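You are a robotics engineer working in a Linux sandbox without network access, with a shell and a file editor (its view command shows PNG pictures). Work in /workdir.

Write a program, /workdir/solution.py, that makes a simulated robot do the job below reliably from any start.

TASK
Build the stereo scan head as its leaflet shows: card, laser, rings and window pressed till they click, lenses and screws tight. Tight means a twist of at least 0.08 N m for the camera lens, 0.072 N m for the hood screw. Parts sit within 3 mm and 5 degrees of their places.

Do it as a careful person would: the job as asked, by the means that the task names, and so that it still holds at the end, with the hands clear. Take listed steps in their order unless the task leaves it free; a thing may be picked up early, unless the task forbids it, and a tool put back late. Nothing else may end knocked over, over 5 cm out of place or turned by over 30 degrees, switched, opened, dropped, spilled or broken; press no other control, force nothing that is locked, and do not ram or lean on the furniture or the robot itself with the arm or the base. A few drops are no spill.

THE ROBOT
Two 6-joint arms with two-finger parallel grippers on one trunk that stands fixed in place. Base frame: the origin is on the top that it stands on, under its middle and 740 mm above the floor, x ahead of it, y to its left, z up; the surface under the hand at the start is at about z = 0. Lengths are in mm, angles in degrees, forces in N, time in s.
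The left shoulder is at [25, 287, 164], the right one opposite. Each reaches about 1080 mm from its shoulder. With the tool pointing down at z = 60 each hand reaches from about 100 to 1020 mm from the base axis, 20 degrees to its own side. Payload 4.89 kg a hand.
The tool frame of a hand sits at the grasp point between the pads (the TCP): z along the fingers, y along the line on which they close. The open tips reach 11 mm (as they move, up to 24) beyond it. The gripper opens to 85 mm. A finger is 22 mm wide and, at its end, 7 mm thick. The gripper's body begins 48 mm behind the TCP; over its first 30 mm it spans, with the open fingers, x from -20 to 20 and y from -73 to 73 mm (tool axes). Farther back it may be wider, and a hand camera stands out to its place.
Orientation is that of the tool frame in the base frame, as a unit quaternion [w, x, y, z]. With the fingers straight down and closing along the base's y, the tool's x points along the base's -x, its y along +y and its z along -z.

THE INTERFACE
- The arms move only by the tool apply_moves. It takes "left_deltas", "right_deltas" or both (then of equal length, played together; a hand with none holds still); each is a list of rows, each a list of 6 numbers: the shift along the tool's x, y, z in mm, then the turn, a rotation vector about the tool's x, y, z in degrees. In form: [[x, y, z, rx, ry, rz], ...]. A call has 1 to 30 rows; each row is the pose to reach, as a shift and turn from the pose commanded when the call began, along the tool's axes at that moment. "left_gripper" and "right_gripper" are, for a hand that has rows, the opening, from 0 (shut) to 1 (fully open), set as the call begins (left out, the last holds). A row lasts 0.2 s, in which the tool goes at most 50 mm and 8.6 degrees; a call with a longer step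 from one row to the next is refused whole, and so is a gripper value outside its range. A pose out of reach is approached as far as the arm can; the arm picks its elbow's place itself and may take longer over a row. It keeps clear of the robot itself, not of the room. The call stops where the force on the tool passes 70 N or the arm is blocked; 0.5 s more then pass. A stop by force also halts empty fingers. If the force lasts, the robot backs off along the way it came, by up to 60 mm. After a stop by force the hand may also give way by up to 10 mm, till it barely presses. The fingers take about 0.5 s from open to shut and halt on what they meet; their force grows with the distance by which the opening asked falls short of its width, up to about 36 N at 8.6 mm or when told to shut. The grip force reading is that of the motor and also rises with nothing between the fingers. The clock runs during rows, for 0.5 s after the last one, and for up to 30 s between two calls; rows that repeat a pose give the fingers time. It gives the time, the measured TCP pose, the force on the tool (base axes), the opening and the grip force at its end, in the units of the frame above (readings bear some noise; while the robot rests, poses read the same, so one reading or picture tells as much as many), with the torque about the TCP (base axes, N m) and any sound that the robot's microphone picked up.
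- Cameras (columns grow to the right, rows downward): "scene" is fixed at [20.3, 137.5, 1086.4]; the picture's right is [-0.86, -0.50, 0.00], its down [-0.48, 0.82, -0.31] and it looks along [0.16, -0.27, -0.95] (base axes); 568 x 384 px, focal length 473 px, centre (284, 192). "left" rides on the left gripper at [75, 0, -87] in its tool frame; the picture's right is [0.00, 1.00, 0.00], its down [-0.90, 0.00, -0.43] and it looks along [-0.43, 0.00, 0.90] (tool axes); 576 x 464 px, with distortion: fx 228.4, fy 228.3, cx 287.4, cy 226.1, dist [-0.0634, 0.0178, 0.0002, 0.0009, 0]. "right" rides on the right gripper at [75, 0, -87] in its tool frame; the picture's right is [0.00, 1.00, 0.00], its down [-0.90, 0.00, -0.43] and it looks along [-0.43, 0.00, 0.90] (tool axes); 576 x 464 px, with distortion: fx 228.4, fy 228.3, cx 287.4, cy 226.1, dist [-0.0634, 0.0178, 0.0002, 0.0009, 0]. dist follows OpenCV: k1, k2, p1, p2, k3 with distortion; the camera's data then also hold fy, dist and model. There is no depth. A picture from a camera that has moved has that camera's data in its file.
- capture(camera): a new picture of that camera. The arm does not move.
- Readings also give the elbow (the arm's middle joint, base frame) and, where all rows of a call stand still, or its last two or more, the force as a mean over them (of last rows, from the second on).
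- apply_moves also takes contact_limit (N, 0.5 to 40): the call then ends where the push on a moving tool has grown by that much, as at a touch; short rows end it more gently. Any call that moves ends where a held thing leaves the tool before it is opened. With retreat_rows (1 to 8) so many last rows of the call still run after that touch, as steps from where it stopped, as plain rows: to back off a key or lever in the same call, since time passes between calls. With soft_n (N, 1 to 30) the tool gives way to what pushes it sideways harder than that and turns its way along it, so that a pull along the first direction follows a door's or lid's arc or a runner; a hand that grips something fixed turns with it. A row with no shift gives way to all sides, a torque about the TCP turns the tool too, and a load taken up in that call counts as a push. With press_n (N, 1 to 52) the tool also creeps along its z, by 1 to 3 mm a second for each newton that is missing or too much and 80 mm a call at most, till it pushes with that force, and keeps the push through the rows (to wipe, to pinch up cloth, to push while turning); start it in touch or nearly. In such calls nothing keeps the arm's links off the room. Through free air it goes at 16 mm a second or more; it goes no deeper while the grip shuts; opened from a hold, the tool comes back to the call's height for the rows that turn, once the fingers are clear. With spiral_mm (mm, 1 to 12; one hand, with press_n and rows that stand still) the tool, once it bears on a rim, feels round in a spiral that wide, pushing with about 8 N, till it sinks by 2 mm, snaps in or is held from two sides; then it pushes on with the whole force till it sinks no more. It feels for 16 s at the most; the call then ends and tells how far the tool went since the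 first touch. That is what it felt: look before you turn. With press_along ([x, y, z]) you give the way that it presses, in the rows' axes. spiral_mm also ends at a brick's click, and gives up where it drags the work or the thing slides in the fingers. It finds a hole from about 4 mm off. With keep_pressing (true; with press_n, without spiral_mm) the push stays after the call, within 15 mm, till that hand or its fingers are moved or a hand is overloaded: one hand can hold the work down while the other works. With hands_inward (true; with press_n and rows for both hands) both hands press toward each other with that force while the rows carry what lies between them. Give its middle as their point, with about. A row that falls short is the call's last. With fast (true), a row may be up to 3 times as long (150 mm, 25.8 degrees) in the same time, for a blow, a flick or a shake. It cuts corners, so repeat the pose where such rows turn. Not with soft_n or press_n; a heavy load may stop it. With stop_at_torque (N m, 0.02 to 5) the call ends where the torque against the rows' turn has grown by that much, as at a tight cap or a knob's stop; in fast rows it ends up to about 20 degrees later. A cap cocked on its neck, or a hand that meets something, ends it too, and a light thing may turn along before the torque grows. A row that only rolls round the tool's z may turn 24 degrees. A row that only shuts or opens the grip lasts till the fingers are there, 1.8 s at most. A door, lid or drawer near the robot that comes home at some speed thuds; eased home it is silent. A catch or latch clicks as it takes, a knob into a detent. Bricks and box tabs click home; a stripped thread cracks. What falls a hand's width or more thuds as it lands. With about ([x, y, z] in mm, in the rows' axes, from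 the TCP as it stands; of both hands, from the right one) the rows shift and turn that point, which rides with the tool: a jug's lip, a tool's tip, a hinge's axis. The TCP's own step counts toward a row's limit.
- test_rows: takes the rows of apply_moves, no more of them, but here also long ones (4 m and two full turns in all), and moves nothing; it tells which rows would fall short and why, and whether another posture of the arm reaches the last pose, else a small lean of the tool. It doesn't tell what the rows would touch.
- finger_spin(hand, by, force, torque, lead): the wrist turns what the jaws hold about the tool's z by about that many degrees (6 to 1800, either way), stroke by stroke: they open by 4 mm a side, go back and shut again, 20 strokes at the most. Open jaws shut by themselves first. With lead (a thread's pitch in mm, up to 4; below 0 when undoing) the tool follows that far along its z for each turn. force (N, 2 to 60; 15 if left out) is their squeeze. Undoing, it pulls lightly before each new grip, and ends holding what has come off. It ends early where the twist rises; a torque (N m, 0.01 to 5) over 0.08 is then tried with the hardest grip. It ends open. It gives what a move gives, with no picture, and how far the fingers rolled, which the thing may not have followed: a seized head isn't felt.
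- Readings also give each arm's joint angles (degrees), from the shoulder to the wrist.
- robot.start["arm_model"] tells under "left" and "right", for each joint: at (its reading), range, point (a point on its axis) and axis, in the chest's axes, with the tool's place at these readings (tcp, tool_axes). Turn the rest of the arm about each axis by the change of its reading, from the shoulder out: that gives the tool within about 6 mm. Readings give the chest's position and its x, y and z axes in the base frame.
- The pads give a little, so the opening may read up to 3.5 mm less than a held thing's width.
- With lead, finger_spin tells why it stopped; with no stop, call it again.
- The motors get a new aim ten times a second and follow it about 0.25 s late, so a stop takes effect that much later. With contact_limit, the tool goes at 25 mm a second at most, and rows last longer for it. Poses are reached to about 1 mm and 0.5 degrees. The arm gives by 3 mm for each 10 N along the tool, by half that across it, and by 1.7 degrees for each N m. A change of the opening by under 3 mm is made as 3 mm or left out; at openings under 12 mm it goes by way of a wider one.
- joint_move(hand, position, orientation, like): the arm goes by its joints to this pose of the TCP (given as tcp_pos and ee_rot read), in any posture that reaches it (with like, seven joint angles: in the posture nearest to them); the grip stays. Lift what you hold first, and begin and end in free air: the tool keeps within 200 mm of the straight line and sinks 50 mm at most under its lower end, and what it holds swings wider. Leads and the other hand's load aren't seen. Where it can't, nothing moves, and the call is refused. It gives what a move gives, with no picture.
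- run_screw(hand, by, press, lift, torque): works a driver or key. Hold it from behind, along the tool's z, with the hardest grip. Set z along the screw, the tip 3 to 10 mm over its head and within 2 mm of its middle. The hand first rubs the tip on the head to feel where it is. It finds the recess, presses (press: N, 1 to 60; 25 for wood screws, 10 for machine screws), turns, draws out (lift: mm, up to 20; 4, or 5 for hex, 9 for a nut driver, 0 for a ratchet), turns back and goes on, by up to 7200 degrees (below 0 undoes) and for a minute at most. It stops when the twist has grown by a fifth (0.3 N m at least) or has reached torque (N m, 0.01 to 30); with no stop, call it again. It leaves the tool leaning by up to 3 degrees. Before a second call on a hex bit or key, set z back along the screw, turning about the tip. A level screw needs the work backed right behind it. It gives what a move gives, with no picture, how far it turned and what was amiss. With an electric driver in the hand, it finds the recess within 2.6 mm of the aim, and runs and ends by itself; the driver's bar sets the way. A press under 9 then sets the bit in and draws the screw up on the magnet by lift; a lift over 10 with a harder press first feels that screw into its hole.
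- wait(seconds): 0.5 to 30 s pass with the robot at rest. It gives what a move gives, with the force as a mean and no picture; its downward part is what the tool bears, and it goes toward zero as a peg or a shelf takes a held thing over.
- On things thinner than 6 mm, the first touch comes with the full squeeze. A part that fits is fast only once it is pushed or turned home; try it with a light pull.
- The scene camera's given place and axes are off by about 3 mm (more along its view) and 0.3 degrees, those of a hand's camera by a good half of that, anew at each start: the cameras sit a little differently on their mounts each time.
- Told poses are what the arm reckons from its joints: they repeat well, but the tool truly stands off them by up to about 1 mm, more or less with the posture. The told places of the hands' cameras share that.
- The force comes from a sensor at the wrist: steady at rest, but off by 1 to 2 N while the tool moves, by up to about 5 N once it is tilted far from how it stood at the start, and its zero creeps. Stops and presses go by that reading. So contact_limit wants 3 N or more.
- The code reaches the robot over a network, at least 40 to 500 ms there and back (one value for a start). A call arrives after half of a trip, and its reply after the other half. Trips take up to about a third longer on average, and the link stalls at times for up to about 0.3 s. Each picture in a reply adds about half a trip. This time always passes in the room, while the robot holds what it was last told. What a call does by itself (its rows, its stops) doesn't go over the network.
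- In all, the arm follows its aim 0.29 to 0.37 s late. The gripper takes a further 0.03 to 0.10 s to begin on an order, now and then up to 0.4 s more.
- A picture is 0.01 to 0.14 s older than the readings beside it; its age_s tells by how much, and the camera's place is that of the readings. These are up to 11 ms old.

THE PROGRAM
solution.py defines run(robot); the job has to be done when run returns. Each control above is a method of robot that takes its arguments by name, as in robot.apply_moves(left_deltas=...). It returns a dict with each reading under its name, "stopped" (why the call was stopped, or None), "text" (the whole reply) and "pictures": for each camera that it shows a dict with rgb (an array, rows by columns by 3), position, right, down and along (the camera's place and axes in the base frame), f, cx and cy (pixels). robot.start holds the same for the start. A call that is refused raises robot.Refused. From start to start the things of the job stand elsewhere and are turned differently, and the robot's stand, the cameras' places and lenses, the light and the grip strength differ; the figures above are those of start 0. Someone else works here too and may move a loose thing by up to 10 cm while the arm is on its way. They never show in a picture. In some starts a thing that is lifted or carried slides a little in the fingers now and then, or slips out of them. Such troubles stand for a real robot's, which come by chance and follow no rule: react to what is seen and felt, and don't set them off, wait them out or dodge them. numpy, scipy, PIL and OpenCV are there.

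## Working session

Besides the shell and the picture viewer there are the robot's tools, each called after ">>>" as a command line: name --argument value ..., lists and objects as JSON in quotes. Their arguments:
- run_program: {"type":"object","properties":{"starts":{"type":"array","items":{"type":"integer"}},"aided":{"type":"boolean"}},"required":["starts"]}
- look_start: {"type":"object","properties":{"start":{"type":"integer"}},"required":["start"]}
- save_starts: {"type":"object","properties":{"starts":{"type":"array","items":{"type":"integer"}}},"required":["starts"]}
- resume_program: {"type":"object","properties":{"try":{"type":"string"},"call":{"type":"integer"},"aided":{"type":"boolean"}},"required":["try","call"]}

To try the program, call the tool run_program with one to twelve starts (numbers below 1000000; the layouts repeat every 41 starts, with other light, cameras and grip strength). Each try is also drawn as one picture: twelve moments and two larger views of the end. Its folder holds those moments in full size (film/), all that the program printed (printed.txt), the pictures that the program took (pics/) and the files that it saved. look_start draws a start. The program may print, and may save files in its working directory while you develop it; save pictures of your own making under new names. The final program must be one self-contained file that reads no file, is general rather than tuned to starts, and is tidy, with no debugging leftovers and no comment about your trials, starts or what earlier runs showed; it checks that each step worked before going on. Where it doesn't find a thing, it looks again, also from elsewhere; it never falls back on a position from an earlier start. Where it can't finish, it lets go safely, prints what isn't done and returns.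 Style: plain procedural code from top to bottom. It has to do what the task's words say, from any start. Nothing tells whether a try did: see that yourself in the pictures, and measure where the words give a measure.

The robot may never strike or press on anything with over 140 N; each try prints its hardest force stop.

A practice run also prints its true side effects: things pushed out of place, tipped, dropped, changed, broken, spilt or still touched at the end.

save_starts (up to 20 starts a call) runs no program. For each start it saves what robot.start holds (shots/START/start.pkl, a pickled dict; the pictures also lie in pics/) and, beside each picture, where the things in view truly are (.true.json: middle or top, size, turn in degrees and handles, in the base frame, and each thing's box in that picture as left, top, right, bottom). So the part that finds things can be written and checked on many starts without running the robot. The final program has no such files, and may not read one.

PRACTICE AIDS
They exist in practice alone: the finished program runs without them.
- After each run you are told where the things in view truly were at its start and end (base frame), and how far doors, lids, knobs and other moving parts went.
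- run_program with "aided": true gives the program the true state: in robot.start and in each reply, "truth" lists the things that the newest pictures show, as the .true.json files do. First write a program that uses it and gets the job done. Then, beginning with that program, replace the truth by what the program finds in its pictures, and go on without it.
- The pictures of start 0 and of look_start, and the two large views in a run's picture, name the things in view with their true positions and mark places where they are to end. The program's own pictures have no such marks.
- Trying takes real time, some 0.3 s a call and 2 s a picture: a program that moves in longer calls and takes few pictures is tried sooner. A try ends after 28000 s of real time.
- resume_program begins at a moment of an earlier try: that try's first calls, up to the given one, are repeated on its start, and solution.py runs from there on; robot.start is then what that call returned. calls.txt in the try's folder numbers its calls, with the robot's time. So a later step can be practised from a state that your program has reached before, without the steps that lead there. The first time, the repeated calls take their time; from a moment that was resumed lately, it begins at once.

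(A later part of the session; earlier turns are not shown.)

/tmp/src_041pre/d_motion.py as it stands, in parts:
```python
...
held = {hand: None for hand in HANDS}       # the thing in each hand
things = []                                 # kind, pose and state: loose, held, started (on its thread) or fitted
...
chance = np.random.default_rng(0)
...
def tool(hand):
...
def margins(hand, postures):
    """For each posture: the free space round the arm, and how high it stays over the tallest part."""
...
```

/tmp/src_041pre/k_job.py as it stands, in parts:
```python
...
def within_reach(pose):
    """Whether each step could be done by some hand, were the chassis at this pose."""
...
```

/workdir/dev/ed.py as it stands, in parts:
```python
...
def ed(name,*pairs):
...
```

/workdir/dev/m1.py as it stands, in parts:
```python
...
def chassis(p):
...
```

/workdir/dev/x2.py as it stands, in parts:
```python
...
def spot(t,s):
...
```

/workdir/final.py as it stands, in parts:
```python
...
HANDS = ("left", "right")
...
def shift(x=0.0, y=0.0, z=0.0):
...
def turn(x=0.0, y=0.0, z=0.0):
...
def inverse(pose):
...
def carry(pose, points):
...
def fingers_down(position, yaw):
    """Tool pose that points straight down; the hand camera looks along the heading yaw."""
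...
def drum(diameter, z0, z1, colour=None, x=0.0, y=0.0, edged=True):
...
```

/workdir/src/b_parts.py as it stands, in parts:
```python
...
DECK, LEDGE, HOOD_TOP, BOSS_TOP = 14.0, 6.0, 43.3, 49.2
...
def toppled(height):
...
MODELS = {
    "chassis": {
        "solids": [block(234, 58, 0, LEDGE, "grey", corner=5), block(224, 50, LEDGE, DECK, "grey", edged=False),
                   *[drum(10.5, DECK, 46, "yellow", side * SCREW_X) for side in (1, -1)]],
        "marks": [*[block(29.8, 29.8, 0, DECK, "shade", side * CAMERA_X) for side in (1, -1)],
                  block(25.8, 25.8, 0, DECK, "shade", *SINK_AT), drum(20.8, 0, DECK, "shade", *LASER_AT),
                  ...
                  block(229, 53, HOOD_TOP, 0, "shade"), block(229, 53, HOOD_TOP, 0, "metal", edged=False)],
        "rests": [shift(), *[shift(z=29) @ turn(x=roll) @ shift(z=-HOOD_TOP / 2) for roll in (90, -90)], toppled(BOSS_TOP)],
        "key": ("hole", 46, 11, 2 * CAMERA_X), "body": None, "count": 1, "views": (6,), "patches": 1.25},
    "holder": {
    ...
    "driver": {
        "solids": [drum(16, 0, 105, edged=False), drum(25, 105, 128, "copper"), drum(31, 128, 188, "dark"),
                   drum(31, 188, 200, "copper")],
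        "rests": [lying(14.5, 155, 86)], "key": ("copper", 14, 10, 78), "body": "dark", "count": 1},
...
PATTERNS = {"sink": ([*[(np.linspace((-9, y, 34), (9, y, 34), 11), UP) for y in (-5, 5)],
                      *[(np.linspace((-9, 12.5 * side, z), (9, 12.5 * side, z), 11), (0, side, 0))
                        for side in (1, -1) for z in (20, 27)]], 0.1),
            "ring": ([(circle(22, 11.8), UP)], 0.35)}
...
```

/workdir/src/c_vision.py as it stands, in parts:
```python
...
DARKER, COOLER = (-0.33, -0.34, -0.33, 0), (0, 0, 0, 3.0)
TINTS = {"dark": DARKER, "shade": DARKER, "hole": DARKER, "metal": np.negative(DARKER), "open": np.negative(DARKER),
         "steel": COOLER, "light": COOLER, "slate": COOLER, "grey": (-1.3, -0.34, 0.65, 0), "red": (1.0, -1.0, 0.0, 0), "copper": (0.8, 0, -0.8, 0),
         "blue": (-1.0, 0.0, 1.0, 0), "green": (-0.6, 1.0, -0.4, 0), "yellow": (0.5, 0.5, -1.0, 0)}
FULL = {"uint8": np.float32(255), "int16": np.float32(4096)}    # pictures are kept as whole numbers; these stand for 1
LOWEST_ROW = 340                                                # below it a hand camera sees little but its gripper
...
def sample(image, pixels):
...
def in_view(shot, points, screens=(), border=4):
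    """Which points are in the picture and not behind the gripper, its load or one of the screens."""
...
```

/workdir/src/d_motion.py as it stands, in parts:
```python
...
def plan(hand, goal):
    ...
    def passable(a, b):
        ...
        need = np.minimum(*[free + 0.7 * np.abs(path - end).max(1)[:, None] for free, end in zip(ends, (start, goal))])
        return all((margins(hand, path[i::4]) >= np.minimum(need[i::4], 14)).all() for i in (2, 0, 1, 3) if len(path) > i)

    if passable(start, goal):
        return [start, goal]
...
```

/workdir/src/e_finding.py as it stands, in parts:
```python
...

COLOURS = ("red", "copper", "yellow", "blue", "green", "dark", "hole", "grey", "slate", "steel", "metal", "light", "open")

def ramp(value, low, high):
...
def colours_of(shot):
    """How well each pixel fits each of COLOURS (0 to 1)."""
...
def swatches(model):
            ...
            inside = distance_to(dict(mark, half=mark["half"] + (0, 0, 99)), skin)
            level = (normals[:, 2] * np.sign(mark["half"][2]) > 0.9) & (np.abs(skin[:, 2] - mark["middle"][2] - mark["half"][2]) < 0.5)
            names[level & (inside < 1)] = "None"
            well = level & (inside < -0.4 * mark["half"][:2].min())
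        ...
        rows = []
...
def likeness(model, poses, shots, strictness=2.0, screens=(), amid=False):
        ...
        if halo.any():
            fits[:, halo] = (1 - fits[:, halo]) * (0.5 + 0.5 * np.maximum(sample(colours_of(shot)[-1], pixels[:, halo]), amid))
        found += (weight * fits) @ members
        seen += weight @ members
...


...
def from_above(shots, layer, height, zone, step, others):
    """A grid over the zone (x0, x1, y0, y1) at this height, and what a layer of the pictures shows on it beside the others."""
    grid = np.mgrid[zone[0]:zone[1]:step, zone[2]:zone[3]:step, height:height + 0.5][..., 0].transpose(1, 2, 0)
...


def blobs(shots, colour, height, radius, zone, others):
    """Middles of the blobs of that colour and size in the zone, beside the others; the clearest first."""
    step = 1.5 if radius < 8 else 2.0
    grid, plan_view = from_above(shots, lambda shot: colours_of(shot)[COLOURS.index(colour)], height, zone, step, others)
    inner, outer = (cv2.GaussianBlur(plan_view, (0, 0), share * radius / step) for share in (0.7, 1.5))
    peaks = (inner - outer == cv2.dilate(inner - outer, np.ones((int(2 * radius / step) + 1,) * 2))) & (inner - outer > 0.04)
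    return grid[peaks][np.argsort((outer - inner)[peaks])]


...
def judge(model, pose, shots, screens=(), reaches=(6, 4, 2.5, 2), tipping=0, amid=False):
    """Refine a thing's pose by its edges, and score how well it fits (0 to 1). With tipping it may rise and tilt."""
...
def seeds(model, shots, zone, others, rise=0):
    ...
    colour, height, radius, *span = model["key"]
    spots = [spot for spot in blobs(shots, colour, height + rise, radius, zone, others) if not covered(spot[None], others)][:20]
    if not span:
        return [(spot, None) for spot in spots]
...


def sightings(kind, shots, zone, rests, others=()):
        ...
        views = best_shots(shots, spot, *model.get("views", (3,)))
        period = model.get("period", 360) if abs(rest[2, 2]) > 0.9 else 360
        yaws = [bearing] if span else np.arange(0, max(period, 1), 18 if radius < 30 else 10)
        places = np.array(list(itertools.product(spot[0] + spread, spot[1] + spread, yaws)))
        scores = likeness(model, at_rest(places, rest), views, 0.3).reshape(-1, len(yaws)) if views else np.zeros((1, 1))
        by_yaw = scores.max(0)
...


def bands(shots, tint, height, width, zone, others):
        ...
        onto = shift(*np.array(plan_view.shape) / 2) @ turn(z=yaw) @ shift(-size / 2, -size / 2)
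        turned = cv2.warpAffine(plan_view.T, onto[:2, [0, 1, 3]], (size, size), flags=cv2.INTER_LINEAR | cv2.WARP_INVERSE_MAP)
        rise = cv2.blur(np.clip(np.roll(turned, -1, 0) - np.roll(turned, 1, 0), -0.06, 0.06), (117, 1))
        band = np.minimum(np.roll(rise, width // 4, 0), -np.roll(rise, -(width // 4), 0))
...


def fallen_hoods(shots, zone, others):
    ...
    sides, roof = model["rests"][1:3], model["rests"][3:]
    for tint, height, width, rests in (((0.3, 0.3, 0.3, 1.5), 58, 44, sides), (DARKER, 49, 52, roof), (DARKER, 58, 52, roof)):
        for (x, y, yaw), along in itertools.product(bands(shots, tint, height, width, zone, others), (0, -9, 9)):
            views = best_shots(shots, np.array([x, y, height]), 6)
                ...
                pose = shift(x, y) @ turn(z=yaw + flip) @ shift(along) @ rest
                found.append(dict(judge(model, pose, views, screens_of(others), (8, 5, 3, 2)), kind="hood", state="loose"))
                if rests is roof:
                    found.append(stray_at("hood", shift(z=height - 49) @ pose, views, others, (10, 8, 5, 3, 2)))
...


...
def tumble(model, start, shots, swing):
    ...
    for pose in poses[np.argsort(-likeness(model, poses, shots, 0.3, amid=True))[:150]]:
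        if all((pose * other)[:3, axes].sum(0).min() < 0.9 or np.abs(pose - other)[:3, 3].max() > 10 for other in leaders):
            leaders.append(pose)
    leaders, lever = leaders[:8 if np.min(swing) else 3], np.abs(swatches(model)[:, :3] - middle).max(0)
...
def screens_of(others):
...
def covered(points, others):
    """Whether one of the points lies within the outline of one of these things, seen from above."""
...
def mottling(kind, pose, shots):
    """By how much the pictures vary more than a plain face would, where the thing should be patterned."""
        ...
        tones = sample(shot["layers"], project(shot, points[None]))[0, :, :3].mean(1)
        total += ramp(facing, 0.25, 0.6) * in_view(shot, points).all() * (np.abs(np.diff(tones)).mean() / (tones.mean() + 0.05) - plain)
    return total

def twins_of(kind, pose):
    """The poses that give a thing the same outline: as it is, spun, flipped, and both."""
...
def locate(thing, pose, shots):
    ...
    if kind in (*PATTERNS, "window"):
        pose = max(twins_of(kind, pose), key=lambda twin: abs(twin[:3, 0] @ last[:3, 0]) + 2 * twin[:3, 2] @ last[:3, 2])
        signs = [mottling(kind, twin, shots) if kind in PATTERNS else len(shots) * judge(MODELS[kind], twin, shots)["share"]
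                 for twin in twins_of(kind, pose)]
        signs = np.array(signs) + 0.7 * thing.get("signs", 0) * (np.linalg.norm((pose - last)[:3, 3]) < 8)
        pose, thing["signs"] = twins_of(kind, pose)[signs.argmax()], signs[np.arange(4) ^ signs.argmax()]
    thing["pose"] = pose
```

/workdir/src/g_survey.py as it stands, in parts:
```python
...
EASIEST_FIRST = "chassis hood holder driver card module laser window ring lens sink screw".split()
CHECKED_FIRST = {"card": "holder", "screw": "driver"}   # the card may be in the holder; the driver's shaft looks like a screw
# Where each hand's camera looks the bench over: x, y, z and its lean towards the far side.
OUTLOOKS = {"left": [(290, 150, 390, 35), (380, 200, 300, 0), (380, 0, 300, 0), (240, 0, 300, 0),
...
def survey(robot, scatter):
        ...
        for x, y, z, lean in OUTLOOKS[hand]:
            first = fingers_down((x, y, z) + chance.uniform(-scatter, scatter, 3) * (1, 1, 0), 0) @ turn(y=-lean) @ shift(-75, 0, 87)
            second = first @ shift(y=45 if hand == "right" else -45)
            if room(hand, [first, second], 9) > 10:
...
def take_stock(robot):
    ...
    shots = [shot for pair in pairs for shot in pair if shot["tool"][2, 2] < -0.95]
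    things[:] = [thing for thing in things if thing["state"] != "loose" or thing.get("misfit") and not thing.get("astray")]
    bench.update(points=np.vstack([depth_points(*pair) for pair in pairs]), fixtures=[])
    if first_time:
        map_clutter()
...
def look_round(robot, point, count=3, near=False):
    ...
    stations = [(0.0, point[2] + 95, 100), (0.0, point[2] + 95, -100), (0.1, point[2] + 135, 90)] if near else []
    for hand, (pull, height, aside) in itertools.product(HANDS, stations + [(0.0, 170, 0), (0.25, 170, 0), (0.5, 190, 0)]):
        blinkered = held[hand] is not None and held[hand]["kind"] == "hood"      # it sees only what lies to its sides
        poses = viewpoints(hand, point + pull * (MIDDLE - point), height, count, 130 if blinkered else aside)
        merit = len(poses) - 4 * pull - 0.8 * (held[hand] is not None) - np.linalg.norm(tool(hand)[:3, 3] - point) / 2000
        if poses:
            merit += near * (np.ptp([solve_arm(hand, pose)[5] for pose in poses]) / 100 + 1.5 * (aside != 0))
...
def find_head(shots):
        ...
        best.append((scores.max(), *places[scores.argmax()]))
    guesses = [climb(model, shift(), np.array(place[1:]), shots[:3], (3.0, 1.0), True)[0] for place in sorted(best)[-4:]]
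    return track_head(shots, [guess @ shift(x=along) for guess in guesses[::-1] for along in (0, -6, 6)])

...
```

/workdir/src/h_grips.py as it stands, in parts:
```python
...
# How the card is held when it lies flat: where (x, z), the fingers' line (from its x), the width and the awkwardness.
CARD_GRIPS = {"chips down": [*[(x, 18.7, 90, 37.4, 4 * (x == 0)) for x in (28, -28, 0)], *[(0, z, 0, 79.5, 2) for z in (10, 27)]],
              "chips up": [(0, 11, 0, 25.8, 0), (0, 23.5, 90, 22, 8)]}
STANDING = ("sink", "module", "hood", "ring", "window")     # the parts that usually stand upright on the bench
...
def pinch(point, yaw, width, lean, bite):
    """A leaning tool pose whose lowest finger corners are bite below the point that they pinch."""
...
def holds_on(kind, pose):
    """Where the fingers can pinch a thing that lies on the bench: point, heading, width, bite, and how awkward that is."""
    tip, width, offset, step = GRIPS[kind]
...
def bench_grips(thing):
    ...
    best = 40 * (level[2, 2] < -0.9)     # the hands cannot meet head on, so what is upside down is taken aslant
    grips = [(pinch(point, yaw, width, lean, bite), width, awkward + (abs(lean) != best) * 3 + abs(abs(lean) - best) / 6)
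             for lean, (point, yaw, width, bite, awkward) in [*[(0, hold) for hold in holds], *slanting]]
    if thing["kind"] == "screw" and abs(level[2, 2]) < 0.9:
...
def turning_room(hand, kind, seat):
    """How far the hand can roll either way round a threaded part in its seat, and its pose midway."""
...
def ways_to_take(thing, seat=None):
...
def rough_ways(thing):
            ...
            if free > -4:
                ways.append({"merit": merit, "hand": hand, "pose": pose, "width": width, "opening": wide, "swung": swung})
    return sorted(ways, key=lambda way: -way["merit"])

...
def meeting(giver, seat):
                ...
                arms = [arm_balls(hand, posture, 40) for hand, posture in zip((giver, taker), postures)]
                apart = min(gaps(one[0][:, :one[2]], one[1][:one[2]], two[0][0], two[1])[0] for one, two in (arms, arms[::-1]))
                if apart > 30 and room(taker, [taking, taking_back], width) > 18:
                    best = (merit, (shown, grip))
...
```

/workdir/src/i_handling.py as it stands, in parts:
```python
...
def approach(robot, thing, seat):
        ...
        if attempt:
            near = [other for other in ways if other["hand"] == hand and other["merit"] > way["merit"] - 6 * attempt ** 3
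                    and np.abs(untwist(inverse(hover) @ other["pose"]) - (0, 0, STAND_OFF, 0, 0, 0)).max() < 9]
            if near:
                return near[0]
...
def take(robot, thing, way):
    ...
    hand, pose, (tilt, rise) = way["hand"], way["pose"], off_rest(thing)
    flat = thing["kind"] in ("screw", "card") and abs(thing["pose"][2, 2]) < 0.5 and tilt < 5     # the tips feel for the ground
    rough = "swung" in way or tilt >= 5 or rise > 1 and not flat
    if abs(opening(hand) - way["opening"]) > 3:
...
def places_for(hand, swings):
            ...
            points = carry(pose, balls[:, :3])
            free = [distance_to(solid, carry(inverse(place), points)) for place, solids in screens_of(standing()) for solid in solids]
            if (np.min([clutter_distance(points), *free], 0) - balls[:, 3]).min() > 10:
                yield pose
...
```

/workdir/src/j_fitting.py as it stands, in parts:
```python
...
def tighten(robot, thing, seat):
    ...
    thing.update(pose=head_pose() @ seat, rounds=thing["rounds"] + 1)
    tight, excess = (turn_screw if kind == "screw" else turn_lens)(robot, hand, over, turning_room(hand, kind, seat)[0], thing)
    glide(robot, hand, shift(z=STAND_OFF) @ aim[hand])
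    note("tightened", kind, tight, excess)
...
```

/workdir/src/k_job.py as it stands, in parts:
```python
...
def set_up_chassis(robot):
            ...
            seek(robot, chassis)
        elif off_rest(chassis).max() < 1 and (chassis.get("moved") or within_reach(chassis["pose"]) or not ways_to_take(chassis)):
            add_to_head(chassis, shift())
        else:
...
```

```bash
cd /workdir; python3 - <<'E'
exec(open('dev/ed.py').read())
import re
p='src/b_parts.py'; s=open(p).read()
s=re.sub(r'(        "rests": \[[^\n]*\]), ("key": [^\n]*"period": 0\},)',r'\1,\n        \2',s); open(p,'w').write(s)
ed('b_parts.py','''for roll in (90, -90)], toppled(BOSS_TOP)],''','''for roll in (90, -90)],
                  toppled(BOSS_TOP)],''',
'''        "solids": [drum(16, 0, 105, edged=False), drum(25, 105, 128, "copper"), drum(31, 128, 188, "dark"),
                   drum(31, 188, 200, "copper")],''','''        "solids": [drum(16, 0, 105, edged=False),       # the shaft, with a margin in which no screw is looked for
                   drum(25, 105, 128, "copper"), drum(31, 128, 188, "dark"), drum(31, 188, 200, "copper")],''')
ed('c_vision.py','''"grey": (-1.3, -0.34, 0.65, 0), "red": (1.0, -1.0, 0.0, 0), "copper": (0.8, 0, -0.8, 0),
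''','''"grey": (-1.3, -0.34, 0.65, 0),
         "red": (1.0, -1.0, 0.0, 0), "copper": (0.8, 0, -0.8, 0),
''')
ed('d_motion.py','''        return all((margins(hand, path[i::4]) >= np.minimum(need[i::4], 14)).all() for i in (2, 0, 1, 3) if len(path) > i)
''','''        return all((margins(hand, path[i::4]) >= np.minimum(need[i::4], 14)).all()
                   for i in (2, 0, 1, 3) if len(path) > i)
''')
ed('e_finding.py','''COLOURS = ("red", "copper", "yellow", "blue", "green", "dark", "hole", "grey", "slate", "steel", "metal", "light", "open")''',
'''COLOURS = "red copper yellow blue green dark hole grey slate steel metal light open".split()''',
'''            level = (normals[:, 2] * np.sign(mark["half"][2]) > 0.9) & (np.abs(skin[:, 2] - mark["middle"][2] - mark["half"][2]) < 0.5)
''','''            level = np.abs(skin[:, 2] - mark["middle"][2] - mark["half"][2]) < 0.5
            level &= normals[:, 2] * np.sign(mark["half"][2]) > 0.9
''','''            fits[:, halo] = (1 - fits[:, halo]) * (0.5 + 0.5 * np.maximum(sample(colours_of(shot)[-1], pixels[:, halo]), amid))
''','''            bare = np.maximum(sample(colours_of(shot)[COLOURS.index("open")], pixels[:, halo]), amid)
            fits[:, halo] = (1 - fits[:, halo]) * (0.5 + 0.5 * bare)
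''','''    """A grid over the zone (x0, x1, y0, y1) at this height, and what a layer of the pictures shows on it beside the others."""''',
'''    """A grid over the zone (x0, x1, y0, y1) at this height, and a layer of the pictures on it, less the others."""''',
'''    step = 1.5 if radius < 8 else 2.0
    grid, plan_view = from_above(shots, lambda shot: colours_of(shot)[COLOURS.index(colour)], height''','''    step, index = 1.5 if radius < 8 else 2.0, COLOURS.index(colour)
    grid, plan_view = from_above(shots, lambda shot: colours_of(shot)[index], height''',
'''    peaks = (inner - outer == cv2.dilate(inner - outer, np.ones((int(2 * radius / step) + 1,) * 2))) & (inner - outer > 0.04)
    return grid[peaks][np.argsort((outer - inner)[peaks])]''','''    contrast = inner - outer
    peaks = (contrast == cv2.dilate(contrast, np.ones((int(2 * radius / step) + 1,) * 2))) & (contrast > 0.04)
    return grid[peaks][np.argsort(-contrast[peaks])]''',
'''    spots = [spot for spot in blobs(shots, colour, height + rise, radius, zone, others) if not covered(spot[None], others)][:20]
''','''    spots = blobs(shots, colour, height + rise, radius, zone, others)
    spots = [spot for spot in spots if not covered(spot[None], others)][:20]
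''','''        period = model.get("period", 360) if abs(rest[2, 2]) > 0.9 else 360
''','''        if not views:
            continue
        period = model.get("period", 360) if abs(rest[2, 2]) > 0.9 else 360
''','''.reshape(-1, len(yaws)) if views else np.zeros((1, 1))''','''.reshape(-1, len(yaws))''',
'''(size, size), flags=cv2.INTER_LINEAR | cv2.WARP_INVERSE_MAP)''','''(size, size),
                                flags=cv2.INTER_LINEAR | cv2.WARP_INVERSE_MAP)''',
'''    for tint, height, width, rests in (((0.3, 0.3, 0.3, 1.5), 58, 44, sides), (DARKER, 49, 52, roof), (DARKER, 58, 52, roof)):
''','''    looks = [((0.3, 0.3, 0.3, 1.5), 58, 44, sides), (DARKER, 49, 52, roof), (DARKER, 58, 52, roof)]
    for tint, height, width, rests in looks:
''','''                found.append(dict(judge(model, pose, views, screens_of(others), (8, 5, 3, 2)), kind="hood", state="loose"))
''','''                sighting = judge(model, pose, views, screens_of(others), (8, 5, 3, 2))
                found.append(dict(sighting, kind="hood", state="loose"))
''','''[:3, 3].max() > 10 for other in leaders):''','''[:3, 3].max() > 10
               for other in leaders):''',
'''        total += ramp(facing, 0.25, 0.6) * in_view(shot, points).all() * (np.abs(np.diff(tones)).mean() / (tones.mean() + 0.05) - plain)
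''','''        variation = np.abs(np.diff(tones)).mean() / (tones.mean() + 0.05)
        total += ramp(facing, 0.25, 0.6) * in_view(shot, points).all() * (variation - plain)
''','''        pose = max(twins_of(kind, pose), key=lambda twin: abs(twin[:3, 0] @ last[:3, 0]) + 2 * twin[:3, 2] @ last[:3, 2])
        signs = [mottling(kind, twin, shots) if kind in PATTERNS else len(shots) * judge(MODELS[kind], twin, shots)["share"]
                 for twin in twins_of(kind, pose)]
''','''        pose = max(twins_of(kind, pose),
                   key=lambda twin: abs(twin[:3, 0] @ last[:3, 0]) + 2 * twin[:3, 2] @ last[:3, 2])
        signs = [mottling(kind, twin, shots) if kind in PATTERNS
                 else len(shots) * judge(MODELS[kind], twin, shots)["share"] for twin in twins_of(kind, pose)]
''')
ed('g_survey.py','''CHECKED_FIRST = {"card": "holder", "screw": "driver"}   # the card may be in the holder; the driver's shaft looks like a screw
''','''# What to find again before a lost thing: the card may be in the holder, and the driver's shaft looks like a screw.
CHECKED_FIRST = {"card": "holder", "screw": "driver"}
''','''            first = fingers_down((x, y, z) + chance.uniform(-scatter, scatter, 3) * (1, 1, 0), 0) @ turn(y=-lean) @ shift(-75, 0, 87)
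''','''            eye = (x, y, z) + chance.uniform(-scatter, scatter, 3) * (1, 1, 0)
            first = fingers_down(eye, 0) @ turn(y=-lean) @ shift(-75, 0, 87)
''','''    things[:] = [thing for thing in things if thing["state"] != "loose" or thing.get("misfit") and not thing.get("astray")]
''','''    things[:] = [thing for thing in things
                 if thing["state"] != "loose" or thing.get("misfit") and not thing.get("astray")]
''','''    for hand, (pull, height, aside) in itertools.product(HANDS, stations + [(0.0, 170, 0), (0.25, 170, 0), (0.5, 190, 0)]):
''','''    stations += [(0.0, 170, 0), (0.25, 170, 0), (0.5, 190, 0)]
    for hand, (pull, height, aside) in itertools.product(HANDS, stations):
''','''        merit = len(poses) - 4 * pull - 0.8 * (held[hand] is not None) - np.linalg.norm(tool(hand)[:3, 3] - point) / 2000
''','''        distance = np.linalg.norm(tool(hand)[:3, 3] - point)
        merit = len(poses) - 4 * pull - 0.8 * (held[hand] is not None) - distance / 2000
''','''(3.0, 1.0), True)[0] for place in sorted(best)[-4:]]''','''(3.0, 1.0), True)[0]
               for place in sorted(best)[-4:]]''')
ed('h_grips.py','''for x in (28, -28, 0)], *[(0, z, 0''','''for x in (28, -28, 0)],
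                             *[(0, z, 0''',
'''    """Where the fingers can pinch a thing that lies on the bench: point, heading, width, bite, and how awkward that is."""''',
'''    """Where the fingers can pinch a thing that lies on the bench: point, heading, width, bite and awkwardness."""''',
'''    grips = [(pinch(point, yaw, width, lean, bite), width, awkward + (abs(lean) != best) * 3''','''    grips = [(pinch(point, yaw, width, lean, bite), width,
              awkward + (abs(lean) != best) * 3''',
'''"width": width, "opening": wide, "swung": swung})''','''"width": width, "opening": wide,
                             "swung": swung})''',
'''two[0][0], two[1])[0] for one, two in (arms, arms[::-1]))''','''two[0][0], two[1])[0]
                            for one, two in (arms, arms[::-1]))''')
ed('i_handling.py','''            near = [other for other in ways if other["hand"] == hand and other["merit"] > way["merit"] - 6 * attempt ** 3
''','''            near = [other for other in ways
                    if other["hand"] == hand and other["merit"] > way["merit"] - 6 * attempt ** 3
''','''    flat = thing["kind"] in ("screw", "card") and abs(thing["pose"][2, 2]) < 0.5 and tilt < 5     # the tips feel for the ground
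''','''    # Beside a flat thing the tips feel for the ground.
    flat = thing["kind"] in ("screw", "card") and abs(thing["pose"][2, 2]) < 0.5 and tilt < 5
''','''carry(inverse(place), points)) for place, solids''','''carry(inverse(place), points))
                    for place, solids''')
ed('j_fitting.py','''    tight, excess = (turn_screw if kind == "screw" else turn_lens)(robot, hand, over, turning_room(hand, kind, seat)[0], thing)
''','''    turn_in = turn_screw if kind == "screw" else turn_lens
    tight, excess = turn_in(robot, hand, over, turning_room(hand, kind, seat)[0], thing)
''')
ed('k_job.py','''(chassis.get("moved") or within_reach(chassis["pose"]) or not ways_to_take(chassis)):''','''(chassis.get("moved") or within_reach(chassis["pose"])
                                              or not ways_to_take(chassis)):''')
E
awk 'length>120 && $0 !~ /^ *note\(/{print FILENAME":"FNR":"$0}' src/*.py; dev/build; python3 -m pyflakes final.py 2>&1 | head; python3 /tmp/t.py | head -4; sed -i 's/CNT\[0\]>6/CNT[0]>7/' dev/mk; dev/mk 3300
```

```text
/workdir/final.py 2317 lines; long: 0
python3.13: No module named pyflakes
041_start14 3 [281.0, -85.0, 31.0] 78.0 176 10.8
    0.75 0.85 0.81 [279. -83.  28.] 78 [ 0.07 -0.01 -1.  ] -3.3
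    0.74 0.84 0.81 [279. -83.  28.] -102 [-0.07  0.01 -1.  ] -3.3
    0.73 0.85 0.81 [279. -83.  28.] 78 [ 0.07 -0.01 -1.  ] -3.4
ok
```

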